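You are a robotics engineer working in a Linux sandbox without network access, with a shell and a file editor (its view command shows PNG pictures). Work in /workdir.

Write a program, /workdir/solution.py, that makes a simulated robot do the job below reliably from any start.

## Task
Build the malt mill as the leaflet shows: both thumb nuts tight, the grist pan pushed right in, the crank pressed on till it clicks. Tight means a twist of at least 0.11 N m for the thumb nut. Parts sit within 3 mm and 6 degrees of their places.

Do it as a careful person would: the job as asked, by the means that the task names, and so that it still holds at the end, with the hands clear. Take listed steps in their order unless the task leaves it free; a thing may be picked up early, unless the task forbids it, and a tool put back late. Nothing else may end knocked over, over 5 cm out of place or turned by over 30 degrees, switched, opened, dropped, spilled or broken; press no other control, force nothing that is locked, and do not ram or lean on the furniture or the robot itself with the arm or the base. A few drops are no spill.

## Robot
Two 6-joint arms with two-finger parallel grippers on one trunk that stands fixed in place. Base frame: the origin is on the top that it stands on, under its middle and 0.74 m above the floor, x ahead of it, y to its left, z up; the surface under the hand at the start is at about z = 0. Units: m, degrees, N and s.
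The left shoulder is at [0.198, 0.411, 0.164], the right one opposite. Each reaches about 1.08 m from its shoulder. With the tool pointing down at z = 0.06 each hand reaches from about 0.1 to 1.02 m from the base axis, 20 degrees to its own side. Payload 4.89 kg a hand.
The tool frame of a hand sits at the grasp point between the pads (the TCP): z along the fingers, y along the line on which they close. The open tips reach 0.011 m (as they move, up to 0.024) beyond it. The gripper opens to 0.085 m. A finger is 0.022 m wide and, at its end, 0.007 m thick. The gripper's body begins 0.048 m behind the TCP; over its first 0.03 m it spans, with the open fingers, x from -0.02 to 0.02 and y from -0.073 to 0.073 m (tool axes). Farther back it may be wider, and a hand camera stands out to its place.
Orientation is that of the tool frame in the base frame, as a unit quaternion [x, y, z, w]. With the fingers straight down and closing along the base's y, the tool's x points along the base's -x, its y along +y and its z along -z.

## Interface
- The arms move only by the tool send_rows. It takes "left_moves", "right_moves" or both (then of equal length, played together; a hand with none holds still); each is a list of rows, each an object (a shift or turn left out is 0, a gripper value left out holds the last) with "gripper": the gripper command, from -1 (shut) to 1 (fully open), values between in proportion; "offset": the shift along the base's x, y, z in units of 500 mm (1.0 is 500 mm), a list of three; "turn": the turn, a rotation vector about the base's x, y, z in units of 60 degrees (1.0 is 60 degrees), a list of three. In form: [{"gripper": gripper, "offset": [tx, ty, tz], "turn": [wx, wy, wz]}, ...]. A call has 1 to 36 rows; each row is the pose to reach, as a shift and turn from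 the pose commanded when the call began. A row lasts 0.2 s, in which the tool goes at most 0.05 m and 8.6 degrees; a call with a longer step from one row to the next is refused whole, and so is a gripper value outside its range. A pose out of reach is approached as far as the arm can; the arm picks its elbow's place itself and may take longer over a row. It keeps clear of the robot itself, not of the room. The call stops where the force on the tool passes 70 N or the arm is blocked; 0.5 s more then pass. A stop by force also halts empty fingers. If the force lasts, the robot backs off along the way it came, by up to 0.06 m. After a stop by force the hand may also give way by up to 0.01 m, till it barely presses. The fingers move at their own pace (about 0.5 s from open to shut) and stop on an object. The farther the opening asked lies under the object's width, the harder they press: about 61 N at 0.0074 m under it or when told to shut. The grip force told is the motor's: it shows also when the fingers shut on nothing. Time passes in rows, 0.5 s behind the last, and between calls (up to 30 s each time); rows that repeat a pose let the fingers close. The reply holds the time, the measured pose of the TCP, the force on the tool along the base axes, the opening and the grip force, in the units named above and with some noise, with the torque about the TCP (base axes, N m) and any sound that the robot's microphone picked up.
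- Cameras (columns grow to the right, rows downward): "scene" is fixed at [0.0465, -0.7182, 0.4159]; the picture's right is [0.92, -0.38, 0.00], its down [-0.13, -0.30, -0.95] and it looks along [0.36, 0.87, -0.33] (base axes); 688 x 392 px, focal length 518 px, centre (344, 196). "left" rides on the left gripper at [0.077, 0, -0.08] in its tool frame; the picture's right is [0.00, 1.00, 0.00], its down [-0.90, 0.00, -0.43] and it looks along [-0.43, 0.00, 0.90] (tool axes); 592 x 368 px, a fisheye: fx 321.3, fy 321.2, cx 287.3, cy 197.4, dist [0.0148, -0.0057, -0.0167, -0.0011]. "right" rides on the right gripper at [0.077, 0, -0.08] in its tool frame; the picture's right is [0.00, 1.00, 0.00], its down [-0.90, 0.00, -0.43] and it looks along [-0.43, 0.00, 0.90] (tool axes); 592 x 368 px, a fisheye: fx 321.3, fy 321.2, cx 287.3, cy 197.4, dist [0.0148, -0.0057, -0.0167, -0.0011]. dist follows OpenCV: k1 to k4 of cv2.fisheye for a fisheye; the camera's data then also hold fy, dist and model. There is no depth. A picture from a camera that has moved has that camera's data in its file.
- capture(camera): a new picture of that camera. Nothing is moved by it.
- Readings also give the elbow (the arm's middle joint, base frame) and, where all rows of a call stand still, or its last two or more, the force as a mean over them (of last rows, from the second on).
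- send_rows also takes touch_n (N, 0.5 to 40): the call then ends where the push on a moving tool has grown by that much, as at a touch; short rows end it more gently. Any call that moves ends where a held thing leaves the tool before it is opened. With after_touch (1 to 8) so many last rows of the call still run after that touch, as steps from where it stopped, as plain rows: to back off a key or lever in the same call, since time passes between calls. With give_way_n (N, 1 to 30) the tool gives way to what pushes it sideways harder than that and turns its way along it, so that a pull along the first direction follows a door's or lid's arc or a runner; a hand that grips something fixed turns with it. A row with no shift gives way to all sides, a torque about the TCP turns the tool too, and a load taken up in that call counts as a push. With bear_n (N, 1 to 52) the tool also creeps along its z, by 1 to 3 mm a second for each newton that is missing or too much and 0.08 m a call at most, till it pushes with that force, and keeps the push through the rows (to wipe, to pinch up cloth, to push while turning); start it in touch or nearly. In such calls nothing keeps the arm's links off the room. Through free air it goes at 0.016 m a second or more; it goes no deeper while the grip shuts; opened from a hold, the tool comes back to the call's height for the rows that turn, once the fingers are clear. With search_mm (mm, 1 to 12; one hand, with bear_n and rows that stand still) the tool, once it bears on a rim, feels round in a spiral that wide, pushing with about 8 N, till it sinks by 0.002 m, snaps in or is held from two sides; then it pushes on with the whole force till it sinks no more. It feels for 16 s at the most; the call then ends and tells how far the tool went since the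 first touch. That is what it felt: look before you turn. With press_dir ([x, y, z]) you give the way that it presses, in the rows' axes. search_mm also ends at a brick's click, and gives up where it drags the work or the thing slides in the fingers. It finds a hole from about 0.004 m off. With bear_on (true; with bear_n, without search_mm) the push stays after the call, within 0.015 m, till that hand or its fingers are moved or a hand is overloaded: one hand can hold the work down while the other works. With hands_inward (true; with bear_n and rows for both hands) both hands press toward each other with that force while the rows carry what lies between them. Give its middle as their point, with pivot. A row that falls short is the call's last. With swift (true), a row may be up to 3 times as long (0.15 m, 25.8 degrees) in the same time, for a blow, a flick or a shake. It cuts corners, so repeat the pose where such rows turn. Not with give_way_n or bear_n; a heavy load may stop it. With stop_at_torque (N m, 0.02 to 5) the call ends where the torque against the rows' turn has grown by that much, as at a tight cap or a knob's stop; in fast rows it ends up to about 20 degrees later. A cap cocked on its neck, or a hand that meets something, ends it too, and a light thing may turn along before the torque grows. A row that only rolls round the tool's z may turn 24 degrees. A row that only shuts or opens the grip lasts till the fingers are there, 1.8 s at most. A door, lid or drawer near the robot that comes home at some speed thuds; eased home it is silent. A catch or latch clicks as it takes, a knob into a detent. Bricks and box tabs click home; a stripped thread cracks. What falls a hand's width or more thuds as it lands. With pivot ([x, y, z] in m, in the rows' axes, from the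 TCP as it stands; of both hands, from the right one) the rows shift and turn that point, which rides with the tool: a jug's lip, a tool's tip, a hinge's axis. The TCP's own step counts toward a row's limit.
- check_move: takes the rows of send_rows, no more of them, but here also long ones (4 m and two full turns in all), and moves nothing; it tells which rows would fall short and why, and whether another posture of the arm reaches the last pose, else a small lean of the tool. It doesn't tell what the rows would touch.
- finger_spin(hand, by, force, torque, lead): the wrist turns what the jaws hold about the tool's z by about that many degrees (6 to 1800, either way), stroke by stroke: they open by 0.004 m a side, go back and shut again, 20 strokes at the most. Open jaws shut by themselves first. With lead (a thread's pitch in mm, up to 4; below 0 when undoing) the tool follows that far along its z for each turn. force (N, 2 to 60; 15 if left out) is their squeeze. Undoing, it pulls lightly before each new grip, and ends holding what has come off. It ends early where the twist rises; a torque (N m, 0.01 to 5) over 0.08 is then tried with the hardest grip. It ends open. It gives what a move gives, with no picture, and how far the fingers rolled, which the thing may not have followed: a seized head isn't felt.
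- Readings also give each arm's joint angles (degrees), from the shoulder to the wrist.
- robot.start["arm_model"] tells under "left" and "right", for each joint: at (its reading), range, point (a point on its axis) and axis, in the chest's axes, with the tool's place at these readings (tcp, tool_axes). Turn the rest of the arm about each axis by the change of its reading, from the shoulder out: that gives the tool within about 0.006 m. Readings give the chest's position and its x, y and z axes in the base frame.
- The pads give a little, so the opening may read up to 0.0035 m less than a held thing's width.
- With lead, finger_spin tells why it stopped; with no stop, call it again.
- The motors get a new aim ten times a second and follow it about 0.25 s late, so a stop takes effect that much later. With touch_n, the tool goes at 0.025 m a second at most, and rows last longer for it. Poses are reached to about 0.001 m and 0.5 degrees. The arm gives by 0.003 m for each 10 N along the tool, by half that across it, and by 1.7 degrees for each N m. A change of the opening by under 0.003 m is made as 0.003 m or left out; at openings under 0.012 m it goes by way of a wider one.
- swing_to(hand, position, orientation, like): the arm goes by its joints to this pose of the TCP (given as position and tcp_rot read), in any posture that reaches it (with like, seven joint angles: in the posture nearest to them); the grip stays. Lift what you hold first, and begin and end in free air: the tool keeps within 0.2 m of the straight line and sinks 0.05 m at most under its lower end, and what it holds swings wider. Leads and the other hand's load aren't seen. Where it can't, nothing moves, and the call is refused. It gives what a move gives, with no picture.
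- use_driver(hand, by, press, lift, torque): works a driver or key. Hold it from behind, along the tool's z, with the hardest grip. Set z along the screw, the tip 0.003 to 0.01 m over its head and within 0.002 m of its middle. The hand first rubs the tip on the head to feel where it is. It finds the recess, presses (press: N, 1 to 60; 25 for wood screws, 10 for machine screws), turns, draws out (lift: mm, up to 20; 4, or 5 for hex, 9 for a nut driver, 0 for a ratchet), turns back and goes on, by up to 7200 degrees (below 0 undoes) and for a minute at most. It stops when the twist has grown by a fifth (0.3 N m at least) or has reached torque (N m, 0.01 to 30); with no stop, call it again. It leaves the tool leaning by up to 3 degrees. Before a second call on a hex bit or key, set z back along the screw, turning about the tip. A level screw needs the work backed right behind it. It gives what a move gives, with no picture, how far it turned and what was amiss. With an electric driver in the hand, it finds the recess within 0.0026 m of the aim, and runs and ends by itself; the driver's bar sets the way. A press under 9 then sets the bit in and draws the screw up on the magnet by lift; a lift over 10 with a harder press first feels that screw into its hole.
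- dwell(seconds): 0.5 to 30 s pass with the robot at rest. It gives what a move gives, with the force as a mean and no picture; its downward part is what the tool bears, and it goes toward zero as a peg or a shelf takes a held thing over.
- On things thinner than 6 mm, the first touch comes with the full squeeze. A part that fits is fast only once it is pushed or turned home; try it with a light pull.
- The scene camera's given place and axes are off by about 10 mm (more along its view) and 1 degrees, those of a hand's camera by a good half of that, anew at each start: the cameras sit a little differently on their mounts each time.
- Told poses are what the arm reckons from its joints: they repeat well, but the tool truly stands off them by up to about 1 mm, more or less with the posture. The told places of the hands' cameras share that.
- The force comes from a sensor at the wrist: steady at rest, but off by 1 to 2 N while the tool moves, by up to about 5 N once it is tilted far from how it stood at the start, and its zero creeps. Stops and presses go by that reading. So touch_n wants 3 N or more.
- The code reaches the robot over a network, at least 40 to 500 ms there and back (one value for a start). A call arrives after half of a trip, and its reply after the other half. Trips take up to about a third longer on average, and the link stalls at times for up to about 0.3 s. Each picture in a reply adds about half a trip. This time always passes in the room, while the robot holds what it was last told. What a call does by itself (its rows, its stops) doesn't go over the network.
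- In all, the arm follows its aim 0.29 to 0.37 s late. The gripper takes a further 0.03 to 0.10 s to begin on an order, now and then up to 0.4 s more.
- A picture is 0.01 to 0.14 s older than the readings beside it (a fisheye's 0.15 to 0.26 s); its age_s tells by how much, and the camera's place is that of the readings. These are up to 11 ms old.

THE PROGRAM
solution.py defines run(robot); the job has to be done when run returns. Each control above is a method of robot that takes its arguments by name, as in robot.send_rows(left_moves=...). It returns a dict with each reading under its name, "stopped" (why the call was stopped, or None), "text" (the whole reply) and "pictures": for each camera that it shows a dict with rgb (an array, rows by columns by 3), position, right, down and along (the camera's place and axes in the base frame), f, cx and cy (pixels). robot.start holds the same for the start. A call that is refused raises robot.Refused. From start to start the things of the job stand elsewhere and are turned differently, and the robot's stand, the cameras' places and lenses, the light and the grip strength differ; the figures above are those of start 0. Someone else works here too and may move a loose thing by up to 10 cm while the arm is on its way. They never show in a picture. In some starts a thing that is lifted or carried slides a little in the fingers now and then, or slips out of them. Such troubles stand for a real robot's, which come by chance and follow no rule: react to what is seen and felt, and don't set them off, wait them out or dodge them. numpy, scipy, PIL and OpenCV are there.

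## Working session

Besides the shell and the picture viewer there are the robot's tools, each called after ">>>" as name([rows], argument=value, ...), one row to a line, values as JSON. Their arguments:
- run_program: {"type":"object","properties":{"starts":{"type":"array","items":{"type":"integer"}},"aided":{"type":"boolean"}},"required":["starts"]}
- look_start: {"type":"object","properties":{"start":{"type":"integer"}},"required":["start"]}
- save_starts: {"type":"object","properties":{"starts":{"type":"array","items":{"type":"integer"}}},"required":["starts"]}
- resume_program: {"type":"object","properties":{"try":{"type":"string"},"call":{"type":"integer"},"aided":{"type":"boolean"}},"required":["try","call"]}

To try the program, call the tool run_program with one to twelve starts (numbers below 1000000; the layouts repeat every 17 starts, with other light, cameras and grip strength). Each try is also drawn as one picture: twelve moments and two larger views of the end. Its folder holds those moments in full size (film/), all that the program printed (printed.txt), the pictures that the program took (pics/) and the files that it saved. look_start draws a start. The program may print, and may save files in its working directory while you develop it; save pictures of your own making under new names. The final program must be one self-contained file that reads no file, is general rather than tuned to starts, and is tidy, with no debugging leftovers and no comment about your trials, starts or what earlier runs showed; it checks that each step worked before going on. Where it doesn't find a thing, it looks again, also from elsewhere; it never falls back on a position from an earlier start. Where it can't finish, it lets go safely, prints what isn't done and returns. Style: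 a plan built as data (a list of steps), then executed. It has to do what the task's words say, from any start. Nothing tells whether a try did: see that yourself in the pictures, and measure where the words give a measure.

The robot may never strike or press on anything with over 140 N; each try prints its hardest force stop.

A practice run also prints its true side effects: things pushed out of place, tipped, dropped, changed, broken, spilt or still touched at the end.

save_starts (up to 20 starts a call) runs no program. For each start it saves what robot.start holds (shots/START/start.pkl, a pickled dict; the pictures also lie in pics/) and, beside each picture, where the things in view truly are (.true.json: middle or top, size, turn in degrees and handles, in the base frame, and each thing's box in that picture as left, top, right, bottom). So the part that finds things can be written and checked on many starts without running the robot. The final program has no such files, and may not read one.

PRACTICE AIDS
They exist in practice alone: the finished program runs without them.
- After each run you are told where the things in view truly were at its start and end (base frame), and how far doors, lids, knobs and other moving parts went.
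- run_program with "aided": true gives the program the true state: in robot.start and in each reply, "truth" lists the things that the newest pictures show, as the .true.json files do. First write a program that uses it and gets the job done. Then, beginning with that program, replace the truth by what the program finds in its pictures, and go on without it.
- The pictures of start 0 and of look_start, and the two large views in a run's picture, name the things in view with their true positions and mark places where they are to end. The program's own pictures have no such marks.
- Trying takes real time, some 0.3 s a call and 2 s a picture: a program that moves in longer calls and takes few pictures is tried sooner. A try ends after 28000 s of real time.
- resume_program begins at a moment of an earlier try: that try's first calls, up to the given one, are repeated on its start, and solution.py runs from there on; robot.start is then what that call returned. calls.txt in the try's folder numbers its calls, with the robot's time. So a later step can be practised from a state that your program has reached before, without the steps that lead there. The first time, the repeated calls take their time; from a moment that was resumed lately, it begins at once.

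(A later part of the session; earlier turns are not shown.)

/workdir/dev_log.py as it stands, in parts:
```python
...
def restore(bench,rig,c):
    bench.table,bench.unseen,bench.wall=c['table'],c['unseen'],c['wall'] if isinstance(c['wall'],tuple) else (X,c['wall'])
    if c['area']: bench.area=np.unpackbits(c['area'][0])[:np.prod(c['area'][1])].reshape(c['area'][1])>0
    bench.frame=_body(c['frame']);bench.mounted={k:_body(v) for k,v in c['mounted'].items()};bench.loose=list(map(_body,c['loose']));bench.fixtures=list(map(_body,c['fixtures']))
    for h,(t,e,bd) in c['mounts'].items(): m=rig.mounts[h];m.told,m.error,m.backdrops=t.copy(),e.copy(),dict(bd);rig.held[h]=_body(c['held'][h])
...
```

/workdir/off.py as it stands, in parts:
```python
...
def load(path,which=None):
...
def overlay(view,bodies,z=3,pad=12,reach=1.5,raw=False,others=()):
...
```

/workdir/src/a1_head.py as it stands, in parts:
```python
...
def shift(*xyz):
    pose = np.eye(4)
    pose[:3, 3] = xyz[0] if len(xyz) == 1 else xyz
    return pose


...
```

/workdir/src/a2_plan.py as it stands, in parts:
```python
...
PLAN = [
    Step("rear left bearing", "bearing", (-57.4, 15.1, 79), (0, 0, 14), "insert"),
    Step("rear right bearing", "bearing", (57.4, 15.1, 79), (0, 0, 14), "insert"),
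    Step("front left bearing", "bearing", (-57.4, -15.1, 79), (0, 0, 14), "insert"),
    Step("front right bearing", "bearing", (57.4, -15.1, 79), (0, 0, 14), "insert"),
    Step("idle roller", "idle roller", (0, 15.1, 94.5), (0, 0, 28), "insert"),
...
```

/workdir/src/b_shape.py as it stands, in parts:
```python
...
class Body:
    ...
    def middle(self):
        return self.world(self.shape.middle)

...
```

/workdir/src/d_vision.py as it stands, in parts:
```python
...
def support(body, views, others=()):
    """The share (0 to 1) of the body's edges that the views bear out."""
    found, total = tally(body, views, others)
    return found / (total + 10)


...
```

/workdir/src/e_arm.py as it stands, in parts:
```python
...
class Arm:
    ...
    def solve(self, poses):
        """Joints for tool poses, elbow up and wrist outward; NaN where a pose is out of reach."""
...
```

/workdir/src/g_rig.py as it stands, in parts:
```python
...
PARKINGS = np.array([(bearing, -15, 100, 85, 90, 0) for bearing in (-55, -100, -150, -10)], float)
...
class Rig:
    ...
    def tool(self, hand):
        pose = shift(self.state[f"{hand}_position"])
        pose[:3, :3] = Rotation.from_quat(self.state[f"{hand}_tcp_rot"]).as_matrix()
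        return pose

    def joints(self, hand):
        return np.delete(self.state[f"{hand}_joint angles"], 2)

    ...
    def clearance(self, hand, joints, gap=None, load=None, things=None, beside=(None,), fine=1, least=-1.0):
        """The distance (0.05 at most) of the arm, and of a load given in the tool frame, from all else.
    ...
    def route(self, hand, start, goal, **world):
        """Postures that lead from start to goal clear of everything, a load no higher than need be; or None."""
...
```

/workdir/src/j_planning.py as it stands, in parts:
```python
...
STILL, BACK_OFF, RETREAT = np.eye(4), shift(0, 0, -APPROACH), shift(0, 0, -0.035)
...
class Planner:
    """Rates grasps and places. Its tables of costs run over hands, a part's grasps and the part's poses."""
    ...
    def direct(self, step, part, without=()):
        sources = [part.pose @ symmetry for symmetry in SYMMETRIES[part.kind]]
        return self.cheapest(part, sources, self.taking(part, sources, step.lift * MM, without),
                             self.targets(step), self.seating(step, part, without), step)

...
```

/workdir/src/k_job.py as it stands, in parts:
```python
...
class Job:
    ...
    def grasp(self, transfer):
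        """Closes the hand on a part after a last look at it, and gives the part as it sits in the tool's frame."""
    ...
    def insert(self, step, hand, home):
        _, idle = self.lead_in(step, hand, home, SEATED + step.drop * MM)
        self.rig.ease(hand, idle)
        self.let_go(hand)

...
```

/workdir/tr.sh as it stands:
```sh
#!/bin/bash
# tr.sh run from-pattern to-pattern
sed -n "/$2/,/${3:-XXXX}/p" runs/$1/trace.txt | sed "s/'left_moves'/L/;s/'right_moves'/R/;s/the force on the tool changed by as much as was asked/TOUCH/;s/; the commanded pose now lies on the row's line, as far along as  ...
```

```bash
cd /workdir && cat > nt.sh <<'E'
#!/bin/bash
# nt.sh RUN [from] [to] [width]: notes only
sed -n "/${2:-cp0}/,/${3:-XXXX}/p" runs/$1/trace.txt | grep '#\|SLIP' | grep -v ' candidate ' | sed 's/   # //;s/, /,/g;s/\([0-9]\.[0-9][0-9][0-9]\)[0-9]*/\1/g' | sed 's/^stock.*missing/stock missing/' | cut -c1-${4:-200}
E
chmod +x nt.sh; ./nt.sh 013_start0 cp0 'cp7 '; echo; ./nt.sh 013_start4 cp0 'cp9 '
```

```text
== finding the parts cp0 call 0 real 0
tall [[frame,[298.9,236.44,-7.4,0.0,0.0,-12.07],1.035],[leaflet,[566.33,-103.25,-5.0,0.0,0.0,-92.54],0.951],[hopper,[548.22,288.61,-5.0,0.0,0.0,94.1],1.023]] wall [[1.0,-0.017,0.0],0.763]
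calibrated left 6 [293.77,238.09,-9.17,0.0,0.0,-11.88] 0.998 [1.31,-6.23,24.32,-0.23,0.07,-0.15] [0.533,0.519]
calibrated right 6 [294.29,238.28,4.37,0.0,0.0,-11.73] 1.0 [0.76,-1.97,3.88,-0.35,0.32,-0.41] [0.547,0.518]
stock missing {'keeper bar': 1}
stock missing {}
== making room round the frame cp1 call 124 real 405
== rear left bearing cp2 call 124 real 409
inspected bearing [225.76,391.26,-2.4,0.0,0.0,105.27] moved [0.003,0.852] [0.213,0.213,0.236,0.234,0.21,0.067,0.107,0.105,0.113,0.115,0.089,0.1,0.095,0.099,0.1,0.1,0.088,0.204,0.203,0.205] 0.994
SETBACK the bearing isn't where it was seen
== rear left bearing cp3 call 128 real 425
stock missing {'bearing': 1}
stock missing {}
inspected bearing [172.46,230.75,-2.4,0.0,0.0,23.3] moved [0.002,0.339] [0.234,0.234,0.229,0.221,0.226,0.048,0.059,0.061,0.065,0.057,0.074,0.054,0.058,0.08,0.08,0.151,0.152,0.154,0.153,0.152,0.119,0.0
SETBACK the bearing isn't where it was seen
== rear left bearing cp4 call 164 real 510
stock missing {}
inspected bearing [272.83,549.06,-2.4,0.0,0.0,108.05] moved [0.012,1.044] [0.148,0.148,0.307,0.305,0.308,0.092,0.088,0.078,0.191,0.193,0.192] 0.995
transfer bearing left rear left bearing 1.019 tilt 0.0 0.0
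seen [1.54,3.09,0.0,0.0,0.0,1.34] 0.258 0.998
held [-0.64,0.82,-0.45,0.38,-0.11,-0.04] 0.212 gap 15.6 15.385
load [-4.2,0.3,7.65,-0.27,-0.75,-0.21] 0.211 0.222 0.523
frame [-0.05,0.23,-0.38,0.0,0.0,-0.05] 0.224
SETBACK the frame isn't where it was seen
== rear left bearing cp5 call 186 real 559
load [0.02,0.12,0.04,0.14,-0.1,0.12] 0.47 0.479 0.484
frame [-0.03,-0.03,1.1,0.0,0.0,0.02] 0.287
inspected bearing [355.24,405.68,-2.4,0.0,0.0,137.69] moved [0.002,2.389] [0.194,0.194,0.188,0.189,0.189,0.103,0.196,0.079,0.061,0.088,0.089,0.1,0.096,0.06,0.147,0.149,0.146] 0.896
SETBACK the bearing isn't where it was seen
== rear left bearing cp6 call 205 real 610
stock missing {}
inspected bearing [171.78,231.58,-2.4,0.0,0.0,22.6] moved [0.004,1.192] [0.273,0.273,0.252,0.25,0.253,0.13,0.139,0.13,0.129,0.128,0.128,0.119,0.1,0.245,0.244,0.21] 0.995
SETBACK the bearing isn't where it was seen
== rear left bearing cp7 call 216 real 634

== finding the parts cp0 call 0 real 0
tall [[frame,[358.56,5.87,-7.4,0.0,0.0,-87.53],1.012],[leaflet,[553.2,-267.06,-5.0,0.0,0.0,-90.62],1.022],[hopper,[526.16,144.7,-5.0,0.0,0.0,55.33],1.003]] wall [[1.0,0.0,0.0],0.748]
calibrated left 6 [355.42,3.22,1.35,0.0,0.0,-87.38] 1.02 [-1.49,4.48,-11.8,0.54,0.2,-0.01] [0.577,0.547]
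calibrated right 6 [355.21,2.81,-8.47,0.0,0.0,-87.62] 1.016 [2.45,-0.49,-2.29,-0.58,-0.05,0.32] [0.566,0.534]
stock missing {}
== making room round the frame cp1 call 87 real 298
== rear left bearing cp2 call 87 real 304
inspected bearing [247.48,219.25,-3.56,0.0,0.0,-65.75] moved [0.003,178.732] [0.232,0.232,0.224,0.217,0.223,0.091,0.123,0.097,0.124,0.114,0.098,0.106,0.106,0.223,0.163,0.224,0.083] 0.871
SETBACK the bearing isn't where it was seen
== rear left bearing cp3 call 91 real 328
stock missing {}
inspected bearing [232.18,-78.81,30.03,180.0,0.0,166.5] moved [0.034,180.0] [0.223,0.223,0.218,0.217,0.148,0.107,0.114,0.231] 0.878
SETBACK the bearing isn't where it was seen
== rear left bearing cp4 call 101 real 355
stock missing {}
inspected bearing [230.23,-78.67,30.03,180.0,0.0,77.92] moved [0.034,180.0] [0.223,0.223,0.188,0.23,0.155,0.131,0.232,0.116,0.165,0.12] 0.560
SETBACK the bearing isn't where it was seen
== rear left bearing cp5 call 111 real 400
stock missing {}
inspected bearing [265.81,226.12,6.31,90.0,-0.0,-65.85] moved [0.029,179.602] [0.194,0.194,0.183,0.189,0.182,0.209,0.077,0.211,0.175,0.082,0.118,0.189,0.205,0.203] 0.361
SETBACK the bearing isn't where it was seen
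== rear left bearing cp6 call 121 real 425
stock missing {}
inspected bearing [231.28,-79.44,-3.56,0.0,0.0,-12.65] moved [0.006,178.745] [0.264,0.264,0.257,0.255,0.256,0.102,0.154,0.171,0.175,0.172] 0.992
SETBACK the bearing isn't where it was seen
== rear left bearing cp7 call 132 real 448
stock missing {}
inspected bearing [246.1,217.42,-3.56,0.0,0.0,-65.8] moved [0.006,177.065] [0.291,0.291,0.279,0.278,0.279,0.283,0.204,0.172,0.077,0.205,0.203,0.278,0.088] 0.996
transfer bearing right rear left bearing 1.115 tilt 0.0 0.0
seen [0.1,-2.51,0.0,0.0,0.0,-0.04] 0.377 0.998
held [-0.07,-0.16,-0.82,0.03,0.05,-0.04] 0.22 gap 15.5 15.675
load [-2.53,-0.03,5.7,-0.28,0.47,-0.29] 0.118 0.145 0.553
frame [-3.82,-0.09,-0.09,0.0,0.0,-0.01] 0.276
load [-0.73,-0.16,1.27,0.26,-0.96,-0.32] 0.478 0.479 0.563
frame [0.04,-0.13,-0.54,0.0,0.0,-0.04] 0.247
SETBACK the frame isn't where it was seen
== rear left bearing cp8 call 153 real 502
load [-0.58,-0.13,1.08,0.19,-1.0,-0.23] 0.467 0.509 0.64
frame [0.08,0.09,-0.18,0.0,0.0,0.02] 0.383
inspected bearing [211.15,214.4,30.03,180.0,0.0,45.81] moved [0.034,179.89] [0.201,0.201,0.19,0.194,0.146,0.091,0.082,0.162,0.199,0.217] 0.808
SETBACK the bearing isn't where it was seen
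== rear left bearing cp9 call 170 real 557
```

```bash
cd /workdir && ./nt.sh 013_start3 cp0 'cp7 '; ./tr.sh 013_start3 'cp1 call' 'cp2 call' 200; ls -la runs/013_*/log.pkl
```

```text
== finding the parts cp0 call 0 real 0
tall [[frame,[179.64,-10.21,-7.4,0.0,0.0,-81.7],1.034],[leaflet,[505.0,-317.12,-5.0,0.0,0.0,-91.84],0.958],[hopper,[428.86,238.51,-5.0,0.0,0.0,152.2],1.032]] wall [[1.0,0.0,0.0],0.729]
calibrated left 6 [175.14,-10.29,-22.42,0.0,0.0,-81.15] 1.033 [-1.25,-5.21,3.15,-0.47,0.17,-0.65] [0.538,0.515]
calibrated right 6 [174.93,-9.84,-2.72,0.0,0.0,-81.21] 1.035 [-2.07,-0.37,-4.69,0.4,0.1,-0.42] [0.541,0.514]
stock missing {}
== making room round the frame cp1 call 91 real 316
seen [-0.36,0.43,0.0,0.0,0.0,0.31] 0.265 0.996
held [-0.36,0.6,-0.34,0.11,0.26,0.29] 0.158 gap 13.0 12.923
SETBACK the right arm didn't get through: stopped in row 9 (right hand): the force on the tool changed by as much as was asked; the commanded pose now lies on the row's line,as far along as the tool g
== making room round the frame cp2 call 103 real 348
frame [0.22,0.13,2.84,0.0,0.0,-0.01] 0.253
seen [-0.28,0.84,0.0,0.0,0.0,0.14] 0.257 0.998
held [-0.26,0.91,-0.85,0.27,0.28,0.1] 0.15 gap 13.0 12.923
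frame [0.25,0.07,2.87,0.0,0.0,0.15] 0.241
SETBACK the frame isn't where it was seen
== making room round the frame cp3 call 127 real 433
SETBACK the mill frame wasn't found again
== making room round the frame cp4 call 141 real 494
seen [-0.45,0.87,0.0,0.0,0.0,1.1] 0.18 0.995
SETBACK the frame doesn't lie as it did
== making room round the frame cp5 call 143 real 513
frame [0.19,0.06,2.6,0.0,0.0,0.05] 0.241
SETBACK the frame isn't where it was seen
== making room round the frame cp6 call 150 real 541
frame [0.14,0.05,2.76,0.0,0.0,0.02] 0.238
SETBACK the frame isn't where it was seen
== making room round the frame cp7 call 156 real 571
   # == making room round the frame cp1 call 91 real 316
92 t261.1  {L: 3} [-202.7,725.9,367.1] F[0.2,1.1,-0.1] gap85.3 g0.1
93 t266.4  {R: 22} [254.4,26.2,207.1] F[0.6,-0.9,0.1] gap28.8 g0.1
94 t268.7  {R: 8} [211.4,-4.0,136.7] F[-0.3,-0.5,0.2] gap28.8 g0.1
95 capture right [32]
   # seen [-0.36,0.43,0.0,0.0,0.0,0.31] 0.265 0.996999979019165
96 t270.5  {R: 3} [212.8,-3.6,121.5] F[0.2,-1.1,0.0] gap28.8 g0.0
97 t272.7  {R: 7,touch_n: 7} [212.8,-3.5,87.0] F[0.0,-0.7,0.1] gap28.8 g0.0
98 t273.8  {R: 1} [212.5,-3.5,86.8] F[-1.7,-0.8,0.1] gap13.0 g39.3
99 capture right [33]
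   # held [-0.36,0.6,-0.34,0.11,0.26,0.29] 0.158 gap 13.0 12.923
100 t275.1  {R: 1} [212.5,-3.7,86.9] F[1.7,0.7,-11.2] gap13.0 g39.1
101 t277.6  {R: 10,touch_n: 20} [224.1,-6.8,87.2] F[2.7,-2.9,0.2] gap14.4 g39.5 {row 9 (right): "TOUCH"}
102 t278.8  {R: 1} [223.0,-6.8,87.1] F[-0.8,-0.5,-0.4] gap28.8 g0.0
103 t280.8  {R: 6} [222.9,-7.0,137.3] F[0.7,-0.4,-1.0] gap28.8 g0.1
   # SETBACK the right arm didnt get through: row 9 (right): TOUCH
   # == making room round the frame cp2 call 103 real 348
-rw-r--r-- 1 agent agent 37377983 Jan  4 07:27 runs/013_start0/log.pkl
-rw-r--r-- 1 agent agent 27570736 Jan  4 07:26 runs/013_start3/log.pkl
-rw-r--r-- 1 agent agent 31588750 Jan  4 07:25 runs/013_start4/log.pkl
-rw-r--r-- 1 agent agent 73635802 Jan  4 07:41 runs/013_start7/log.pkl
```

```bash
cd /workdir && ./nt.sh 013_start7 cp0 'cp10 ' 170; echo ...;  ./nt.sh 013_start7 '== idle roller' 'cp27 ' 170
```

```text
== finding the parts cp0 call 0 real 0
tall [[leaflet,[467.09,-375.35,-5.0,0.0,0.0,-84.53],1.027],[hopper,[379.28,41.82,-5.0,0.0,0.0,105.77],0.986],[frame,[99.99,-144.31,-7.4,0.0,0.0,91.25],0.988]] wall [[1.0,
calibrated left 6 [92.64,-140.89,-7.61,0.0,0.0,90.72] 0.971 [3.07,-2.41,10.32,0.53,0.71,0.46] [0.469,0.453]
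calibrated right 6 [92.63,-141.18,-6.17,0.0,0.0,91.21] 0.967 [-2.57,0.79,-11.33,-0.55,0.5,0.34] [0.516,0.494]
stock missing {}
== making room round the frame cp1 call 88 real 241
seen [-0.33,-0.07,0.0,0.0,0.0,-0.44] 0.455 0.721
held [-0.41,-0.07,0.15,-0.01,0.15,-0.03] 0.378 gap 12.3 12.114
frame [0.16,0.13,1.72,0.0,0.0,0.06] 0.424
== making room round the frame cp2 call 110 real 324
seen [0.39,0.12,0.0,0.0,0.0,0.06] 0.43 0.579
held [0.14,-0.51,0.17,-0.01,-0.11,-0.3] 0.304 gap 12.1 12.114
frame [0.12,0.08,1.55,0.0,0.0,-0.03] 0.44
== making room round the frame cp3 call 127 real 364
== rear left bearing cp4 call 127 real 366
inspected bearing [236.33,-196.23,-6.89,0.0,0.0,131.56] moved [0.0,0.584] [0.517,0.517] 0.995
transfer bearing left rear left bearing 0.92 tilt 0.0 0.0
seen [0.16,0.14,0.0,0.0,0.0,0.19] 0.373 0.998
held [0.17,0.16,-0.62,0.26,0.25,-0.15] 0.486 gap 15.2 14.925
load [-0.54,-0.04,0.67,-0.05,-0.29,0.12] 0.466 0.489 0.547
frame [-0.35,-0.46,0.92,0.0,0.0,-0.03] 0.58
load [-0.7,-0.07,0.84,0.07,-0.14,-0.33] 0.401 0.429 0.501
frame [0.05,-0.15,-0.08,0.0,0.0,0.04] 0.535
off [0.19,-0.16,6.73]
off [0.14,-0.76,-0.97]
frame [0.2,-0.05,0.1,0.0,0.0,-0.05] 0.532
seated bearing 1 [0.05,0.08,-0.04,-0.14,0.02,-0.06] [0.01,-0.43,-0.69,-0.34,0.11,-0.44] [0.514,0.525]
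== rear right bearing cp5 call 149 real 407
inspected bearing [172.74,18.86,-6.89,0.0,0.0,-124.15] moved [0.001,179.668] [0.397,0.397,0.386,0.387,0.385,0.109,0.07,0.141,0.092,0.093,0.235,0.169,0.181] 0.996
transfer bearing right rear right bearing 0.787 tilt 0.0 0.0
SETBACK no free way for the right arm
== rear right bearing cp6 call 155 real 426
inspected bearing [172.86,18.69,-6.89,0.0,0.0,-123.3] moved [0.0,0.85] [0.453,0.453,0.438,0.441,0.439,0.149,0.154,0.167,0.142,0.141,0.142,0.101,0.1,0.264,0.169,0.171] 0.9
transfer bearing right rear right bearing 0.789 tilt 0.0 0.0
SETBACK no free way for the right arm
== rear right bearing cp7 call 160 real 443
inspected bearing [172.56,18.75,-6.89,0.0,0.0,56.51] moved [0.0,179.807] [0.436,0.436,0.422,0.423,0.424,0.134,0.132,0.129,0.131,0.117,0.134,0.095,0.082,0.256,0.256,0.177]
transfer bearing left rear right bearing 1.009 tilt 0.0 0.0
seen [-0.04,-0.26,0.0,0.0,0.0,0.21] 0.416 0.999
held [-0.09,-0.57,-0.35,-0.06,0.07,0.05] 0.363 gap 14.7 14.925
load [-1.2,0.02,1.31,0.16,-0.2,-0.05] 0.348 0.365 0.443
frame [-0.36,0.63,-0.96,0.0,0.0,-0.06] 0.51
load [-0.83,0.0,0.95,-0.04,-0.21,0.31] 0.386 0.4 0.496
frame [-0.06,-0.07,0.24,0.0,0.0,0.03] 0.501
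off [-0.63,-0.15,0.22]
off [-0.63,-0.15,0.22]
frame [-0.13,-0.14,-0.04,0.0,0.0,-0.0] 0.531
seated bearing 1 [-0.23,-0.14,0.02,-0.09,-0.11,-0.03] [-0.33,-0.42,-0.28,-0.27,-0.17,-0.36] [0.543,0.565]
== front left bearing cp8 call 180 real 477
inspected bearing [226.59,-134.55,-6.89,0.0,0.0,-137.44] moved [0.001,178.33] [0.366,0.366,0.353,0.357,0.356,0.12,0.194,0.148,0.192] 0.996
transfer bearing left front left bearing 0.983 tilt 0.0 0.0
seen [-0.07,-0.19,0.0,0.0,0.0,-0.37] 0.437 0.998
held [-0.45,0.74,-0.01,0.06,0.03,-0.65] 0.299 gap 15.2 14.925
load [-2.21,0.17,1.89,0.11,0.07,0.21] 0.396 0.402 0.522
frame [0.34,0.04,0.77,0.0,0.0,0.06] 0.523
load [3.2,-0.17,-4.17,0.29,4.87,0.02] 0.423 0.45 0.494
frame [-0.02,-0.16,0.14,0.0,0.0,-0.03] 0.525
off [-0.31,0.13,-0.91]
off [-0.31,0.13,-0.91]
frame [0.1,0.11,-0.12,0.0,0.0,0.01] 0.535
seated bearing 1 [0.26,0.41,-0.16,-0.17,0.11,0.03] [0.22,-0.4,-1.3,-0.33,0.26,0.05] [0.518,0.548]
== front right bearing cp9 call 200 real 510
inspected bearing [379.52,-68.3,-6.89,0.0,0.0,-132.07] moved [0.001,179.816] [0.434,0.434,0.419,0.418,0.419,0.137,0.113,0.227,0.227,0.189] 0.996
transfer bearing right front right bearing 1.052 tilt 0.0 0.0
SETBACK no free way for the right arm
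== front right bearing cp10 call 205 real 523
...
== idle roller cp20 call 279 real 705
inspected idle roller [372.9,-285.93,12.95,0.0,0.0,-67.35] moved [0.002,179.533] [0.264,0.264,0.135,0.117,0.093,0.107,0.164,0.152,0.058,0.112,0.095,0.091] 0.990
transfer idle roller left idle roller 1.204 tilt 0.0 14.0
seen [-0.24,-0.06,0.0,0.0,0.0,0.29] 0.314 0.990
held [0.51,0.35,-0.43,0.07,-0.14,0.48] 0.18 gap 27.9 28.299
load [0.04,-0.32,-0.36,0.28,-0.93,0.5] 0.182 0.259 0.323
frame [0.18,-0.53,0.48,0.0,0.0,0.02] 0.389
load [0.12,-0.29,-0.59,0.21,-1.21,0.28] 0.206 0.267 0.311
frame [-0.12,-0.02,0.13,0.0,0.0,-0.09] 0.394
off [-0.34,-0.55,0.56]
off [-0.34,-0.55,0.56]
frame [-0.02,-0.03,-0.07,0.0,0.0,0.03] 0.4
seated idle roller 1 [-0.3,0.25,0.24,-0.0,0.13,-0.41] [0.69,-0.17,1.86,-6.37,-0.88,-0.84] [0.455,0.488]
== drive roller cp21 call 299 real 737
inspected drive roller [311.37,-312.4,12.95,0.0,0.0,-66.7] moved [0.003,0.499] [0.259,0.188,0.147,0.13,0.161,0.129] 0.985
transfer drive roller right drive roller 3.409 tilt 0.0 31.0
SETBACK no free way for the right arm
== drive roller cp22 call 305 real 749
inspected drive roller [312.9,-311.35,12.95,0.0,0.0,113.41] moved [0.002,179.891] [0.255,0.257,0.195,0.184,0.128,0.212,0.117,0.144,0.127] 0.007
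SETBACK the drive roller isn't where it was seen
== drive roller cp23 call 310 real 759
stock missing {}
inspected drive roller [715.17,23.41,7.14,0.0,0.0,-88.77] moved [0.039,178.993] [0.138,0.114,0.165,0.191,0.155,0.168,0.2,0.15,0.186,0.179,0.089,0.183,0.185,0.173,0.145,0.
SETBACK no grasp fits the drive roller
== drive roller cp24 call 321 real 778
inspected drive roller [711.87,111.66,12.95,0.0,0.0,-89.64] moved [0.089,0.872] [0.224,0.181,0.211,0.25,0.127,0.21,0.176,0.228,0.242,0.094,0.208,0.194,0.207,0.259,0.265,0
SETBACK no grasp fits the drive roller
== drive roller cp25 call 325 real 785
inspected drive roller [714.21,78.01,7.14,0.0,0.0,-88.18] moved [0.034,1.464] [0.15,0.124,0.144,0.147,0.088,0.171,0.139,0.061,0.159,0.162,0.073,0.15,0.142,0.095,0.129,0.1
SETBACK the drive roller isn't where it was seen
== drive roller cp26 call 329 real 792
stock missing {'drive roller': 1}
stock missing {'drive roller': 1}
stock missing {'drive roller': 1}
SETBACK no drive roller is in sight
== drive roller cp27 call 382 real 946
```

```bash
cd /workdir && ./tr.sh 013_start7 'cp5 call' 'cp7 call' 140 | grep -v '#'; ./tr.sh 013_start7 'cp20 call' 'cp23 call' 100 | grep capture | tr '\n' ' '; cat > /tmp/a.py <<'E'
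import sys;sys.path.insert(0,'/workdir')
from off import *
D=pickle.load(open('runs/013_start7/log.pkl','rb'))
idx=[i for i,e in enumerate(D['log']) if 'roller' in e['tag']][:12]
D,rig,V=load('013_start7',idx)
b=rig.bench;restore(b,rig,D['check'][20])
R=[x for x in b.loose if 'roller' in x.kind]
restore(b,rig,D['check'][22]);R[0]=[x for x in b.loose if 'drive' in x.kind][0]
ims=[]
for i in idx[:2]+idx[7:11]:
    for raw in (1,0):
        im=overlay(V[i],R[:1],400,raw=raw,pad=25);ims.append(np.pad(im,((0,402-im.shape[0]),(0,402-im.shape[1]),(0,0))))
    print(i,V[i].hand,support(R[0],[V[i]]))
cv2.imwrite('/tmp/o.png',np.vstack([np.hstack(ims[k:k+4]) for k in range(0,len(ims),4)])[...,::-1])
E
python3 /tmp/a.py
```

```text
150 t434.7  {L: 15} [189.0,19.6,98.6] F[-0.1,0.0,0.1] gap19.1 g0.0
151 capture left [49]
152 t439.9  {L: 19} [165.2,5.5,98.4] F[-0.5,0.2,-0.2] gap19.1 g0.1
153 capture left [50]
154 t448.3  {L: 24} [442.2,570.5,345.3] F[-0.1,-0.3,-0.6] gap19.1 g0.0
155 t450.2  {L: 5} [387.6,655.5,366.4] F[-0.2,-0.1,-0.7] gap19.1 g0.0
156 t459.2  {L: 26} [186.2,26.5,98.9] F[-0.2,0.0,0.3] gap19.1 g0.1
157 capture left [51]
158 t463.6  {L: 15} [191.3,47.4,92.3] F[0.8,-0.4,-0.6] gap19.1 g0.2
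159 capture left [52]
160 t472.6  {L: 25} [388.7,654.9,367.6] F[-0.1,-0.5,-0.3] gap19.1 g0.1
281 capture left [94] 283 capture left [95] 285 capture left [96] 289 capture left [97] 292 capture left [98] 294 capture left [99] 299 capture left [100] 301 capture left [101] 303 capture left [102] 308 capture left [103] 310 capture left [104] 94 left 0.1926647484065356
95 left 0.12665722419824277
101 left 0.23773466192327888
102 left 0.26548202973692203
103 left 0.17870745100478122
104 left 0.17486036090377657
```

View /tmp/o.png

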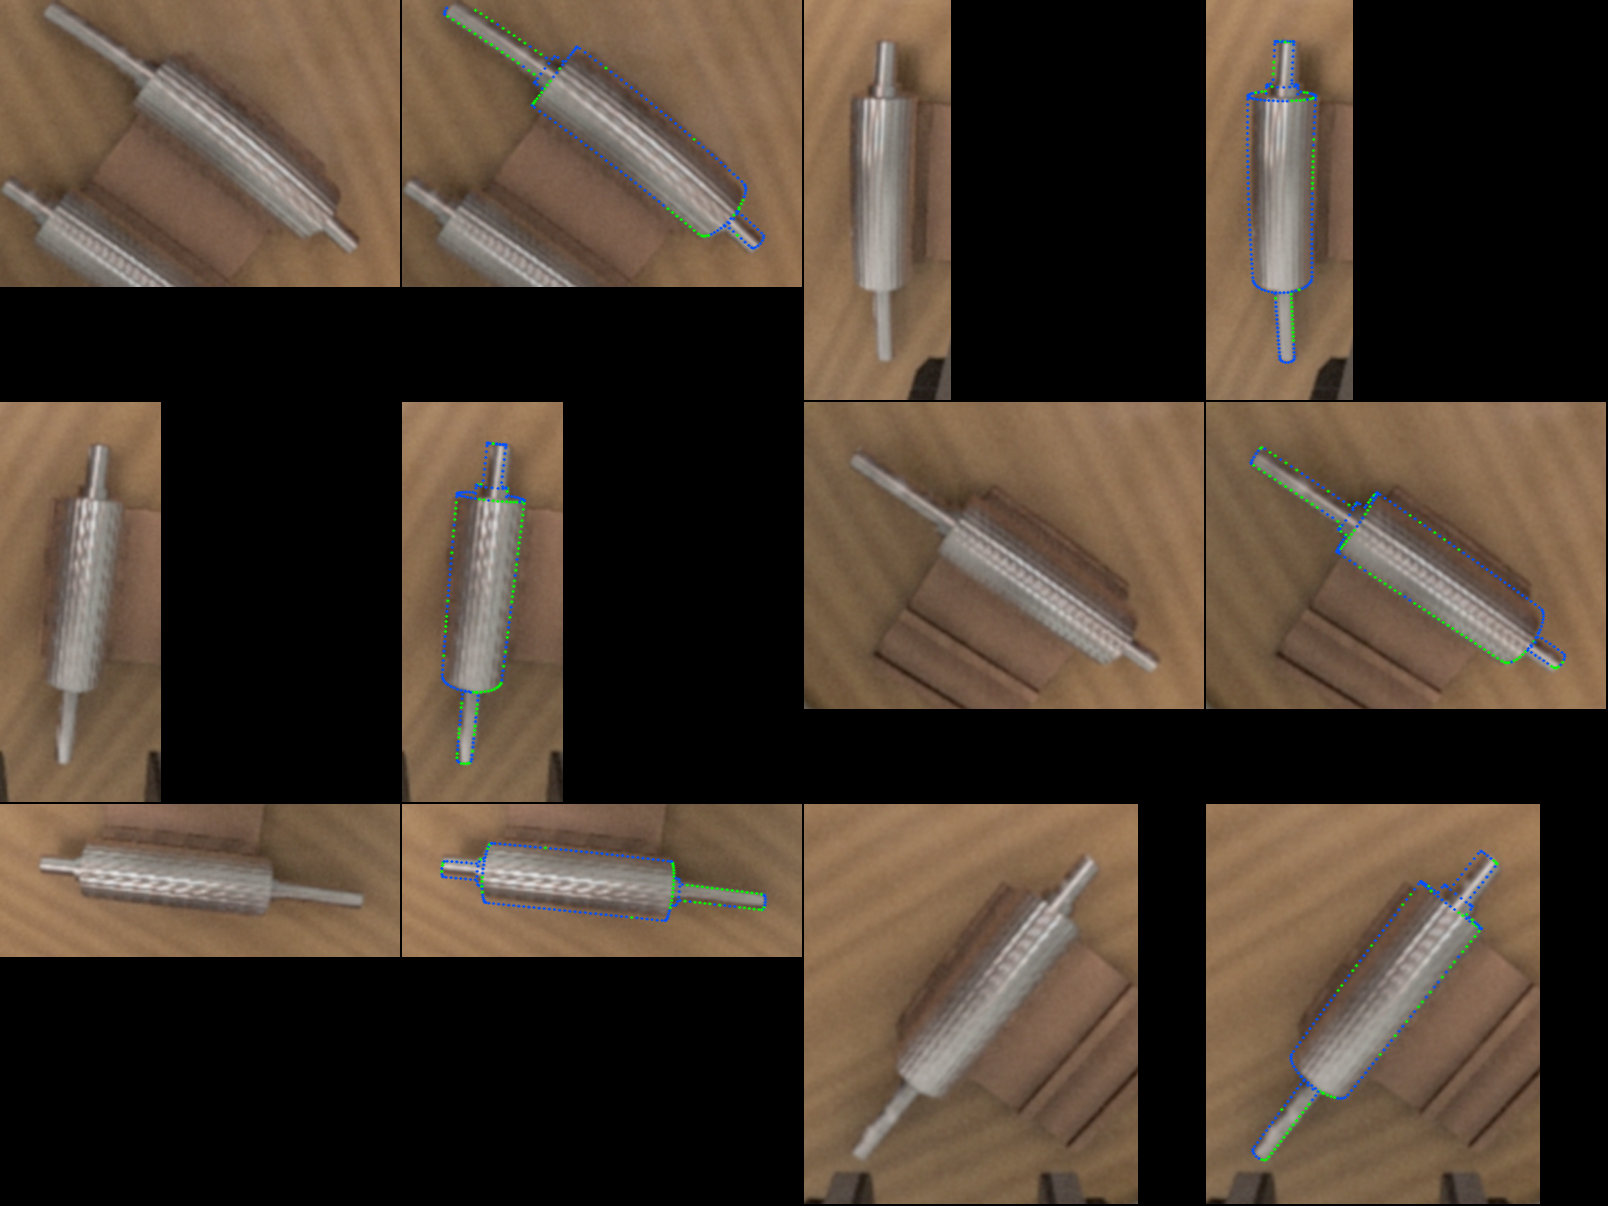

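```bash
cd /workdir && cat > /tmp/a.py <<'E'
import sys;sys.path.insert(0,'/workdir')
from off import *
D,rig,V=load('013_start7',[50])
b=rig.bench;restore(b,rig,D['check'][5]);P=Planner(rig,b)
print('right',rig.joints('right'),rig.tool('right')[:3,3],rig.clearance('right',rig.joints('right')),rig.scene_camera)
part=min(b.loose,key=lambda x:np.linalg.norm(x.middle[:2]-[.172,.018]))
tr=P.direct(PLAN[1],part);goal=tr.source@tr.grasp.tool@BACK_OFF
rig.state['left_joint angles']=np.insert(PARKINGS[0],2,0)
q=rig.arms['right'].solve(goal)[0];print(tr.hand,q,rig.clearance('right',q,.031))
t=time.time();w=rig.route('right',rig.joints('right'),q,gap=.031,load=None);print(w is None,time.time()-t)
for h in (.26,.33,.42):
    up=rig.arms['right'].solve(shift(0,0,h-goal[2,3])@goal)[0]
    way=np.r_[np.linspace(rig.joints('right'),up,14),np.linspace(up,q,6)]
    print(h,up.round(),(rig.clearance('right',way,.031)*1e3).round())
    print('  nothing',(rig.clearance('right',way,.031,things=[])*1e3).round())
E
python3 /tmp/a.py
```

```text
right [-149.9  -15.1  100.1   85.    90.1    0. ] [-0.2019 -0.7261  0.3671] [0.05] [-0.1054  0.1163  1.1287  0.05  ]
right [ 58.3586072    5.83372132 126.43547042 132.26919174  90.
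 -87.15998757] [0.03332271]
True 1.4337780475616455
0.26 [ 58.  -7. 109. 102.  90. -87.] [50. 50. 50. 50. 50. 50. 50. 17.  1. 16. 44. 50. 50. 50. 50. 50. 50. 50.
 50. 33.]
  nothing [50. 50. 50. 50. 50. 50. 50. 50. 50. 50. 50. 50. 50. 50. 50. 50. 50. 50.
 50. 50.]
0.33 [ 58.  -8. 100.  92.  90. -87.] [50. 50. 50. 50. 50. 50. 50. 17.  1. 16. 44. 50. 50. 50. 50. 50. 50. 50.
 50. 33.]
  nothing [50. 50. 50. 50. 50. 50. 50. 50. 50. 50. 50. 50. 50. 50. 50. 50. 50. 50.
 50. 50.]
0.42 [ 58.  -7.  86.  79.  90. -87.] [50. 50. 50. 50. 50. 50. 50. 17.  1. 16. 44. 50. 50. 50. 50. 50. 50. 50.
 50. 33.]
  nothing [50. 50. 50. 50. 50. 50. 50. 50. 50. 50. 50. 50. 50. 50. 50. 50. 50. 50.
 50. 50.]
```

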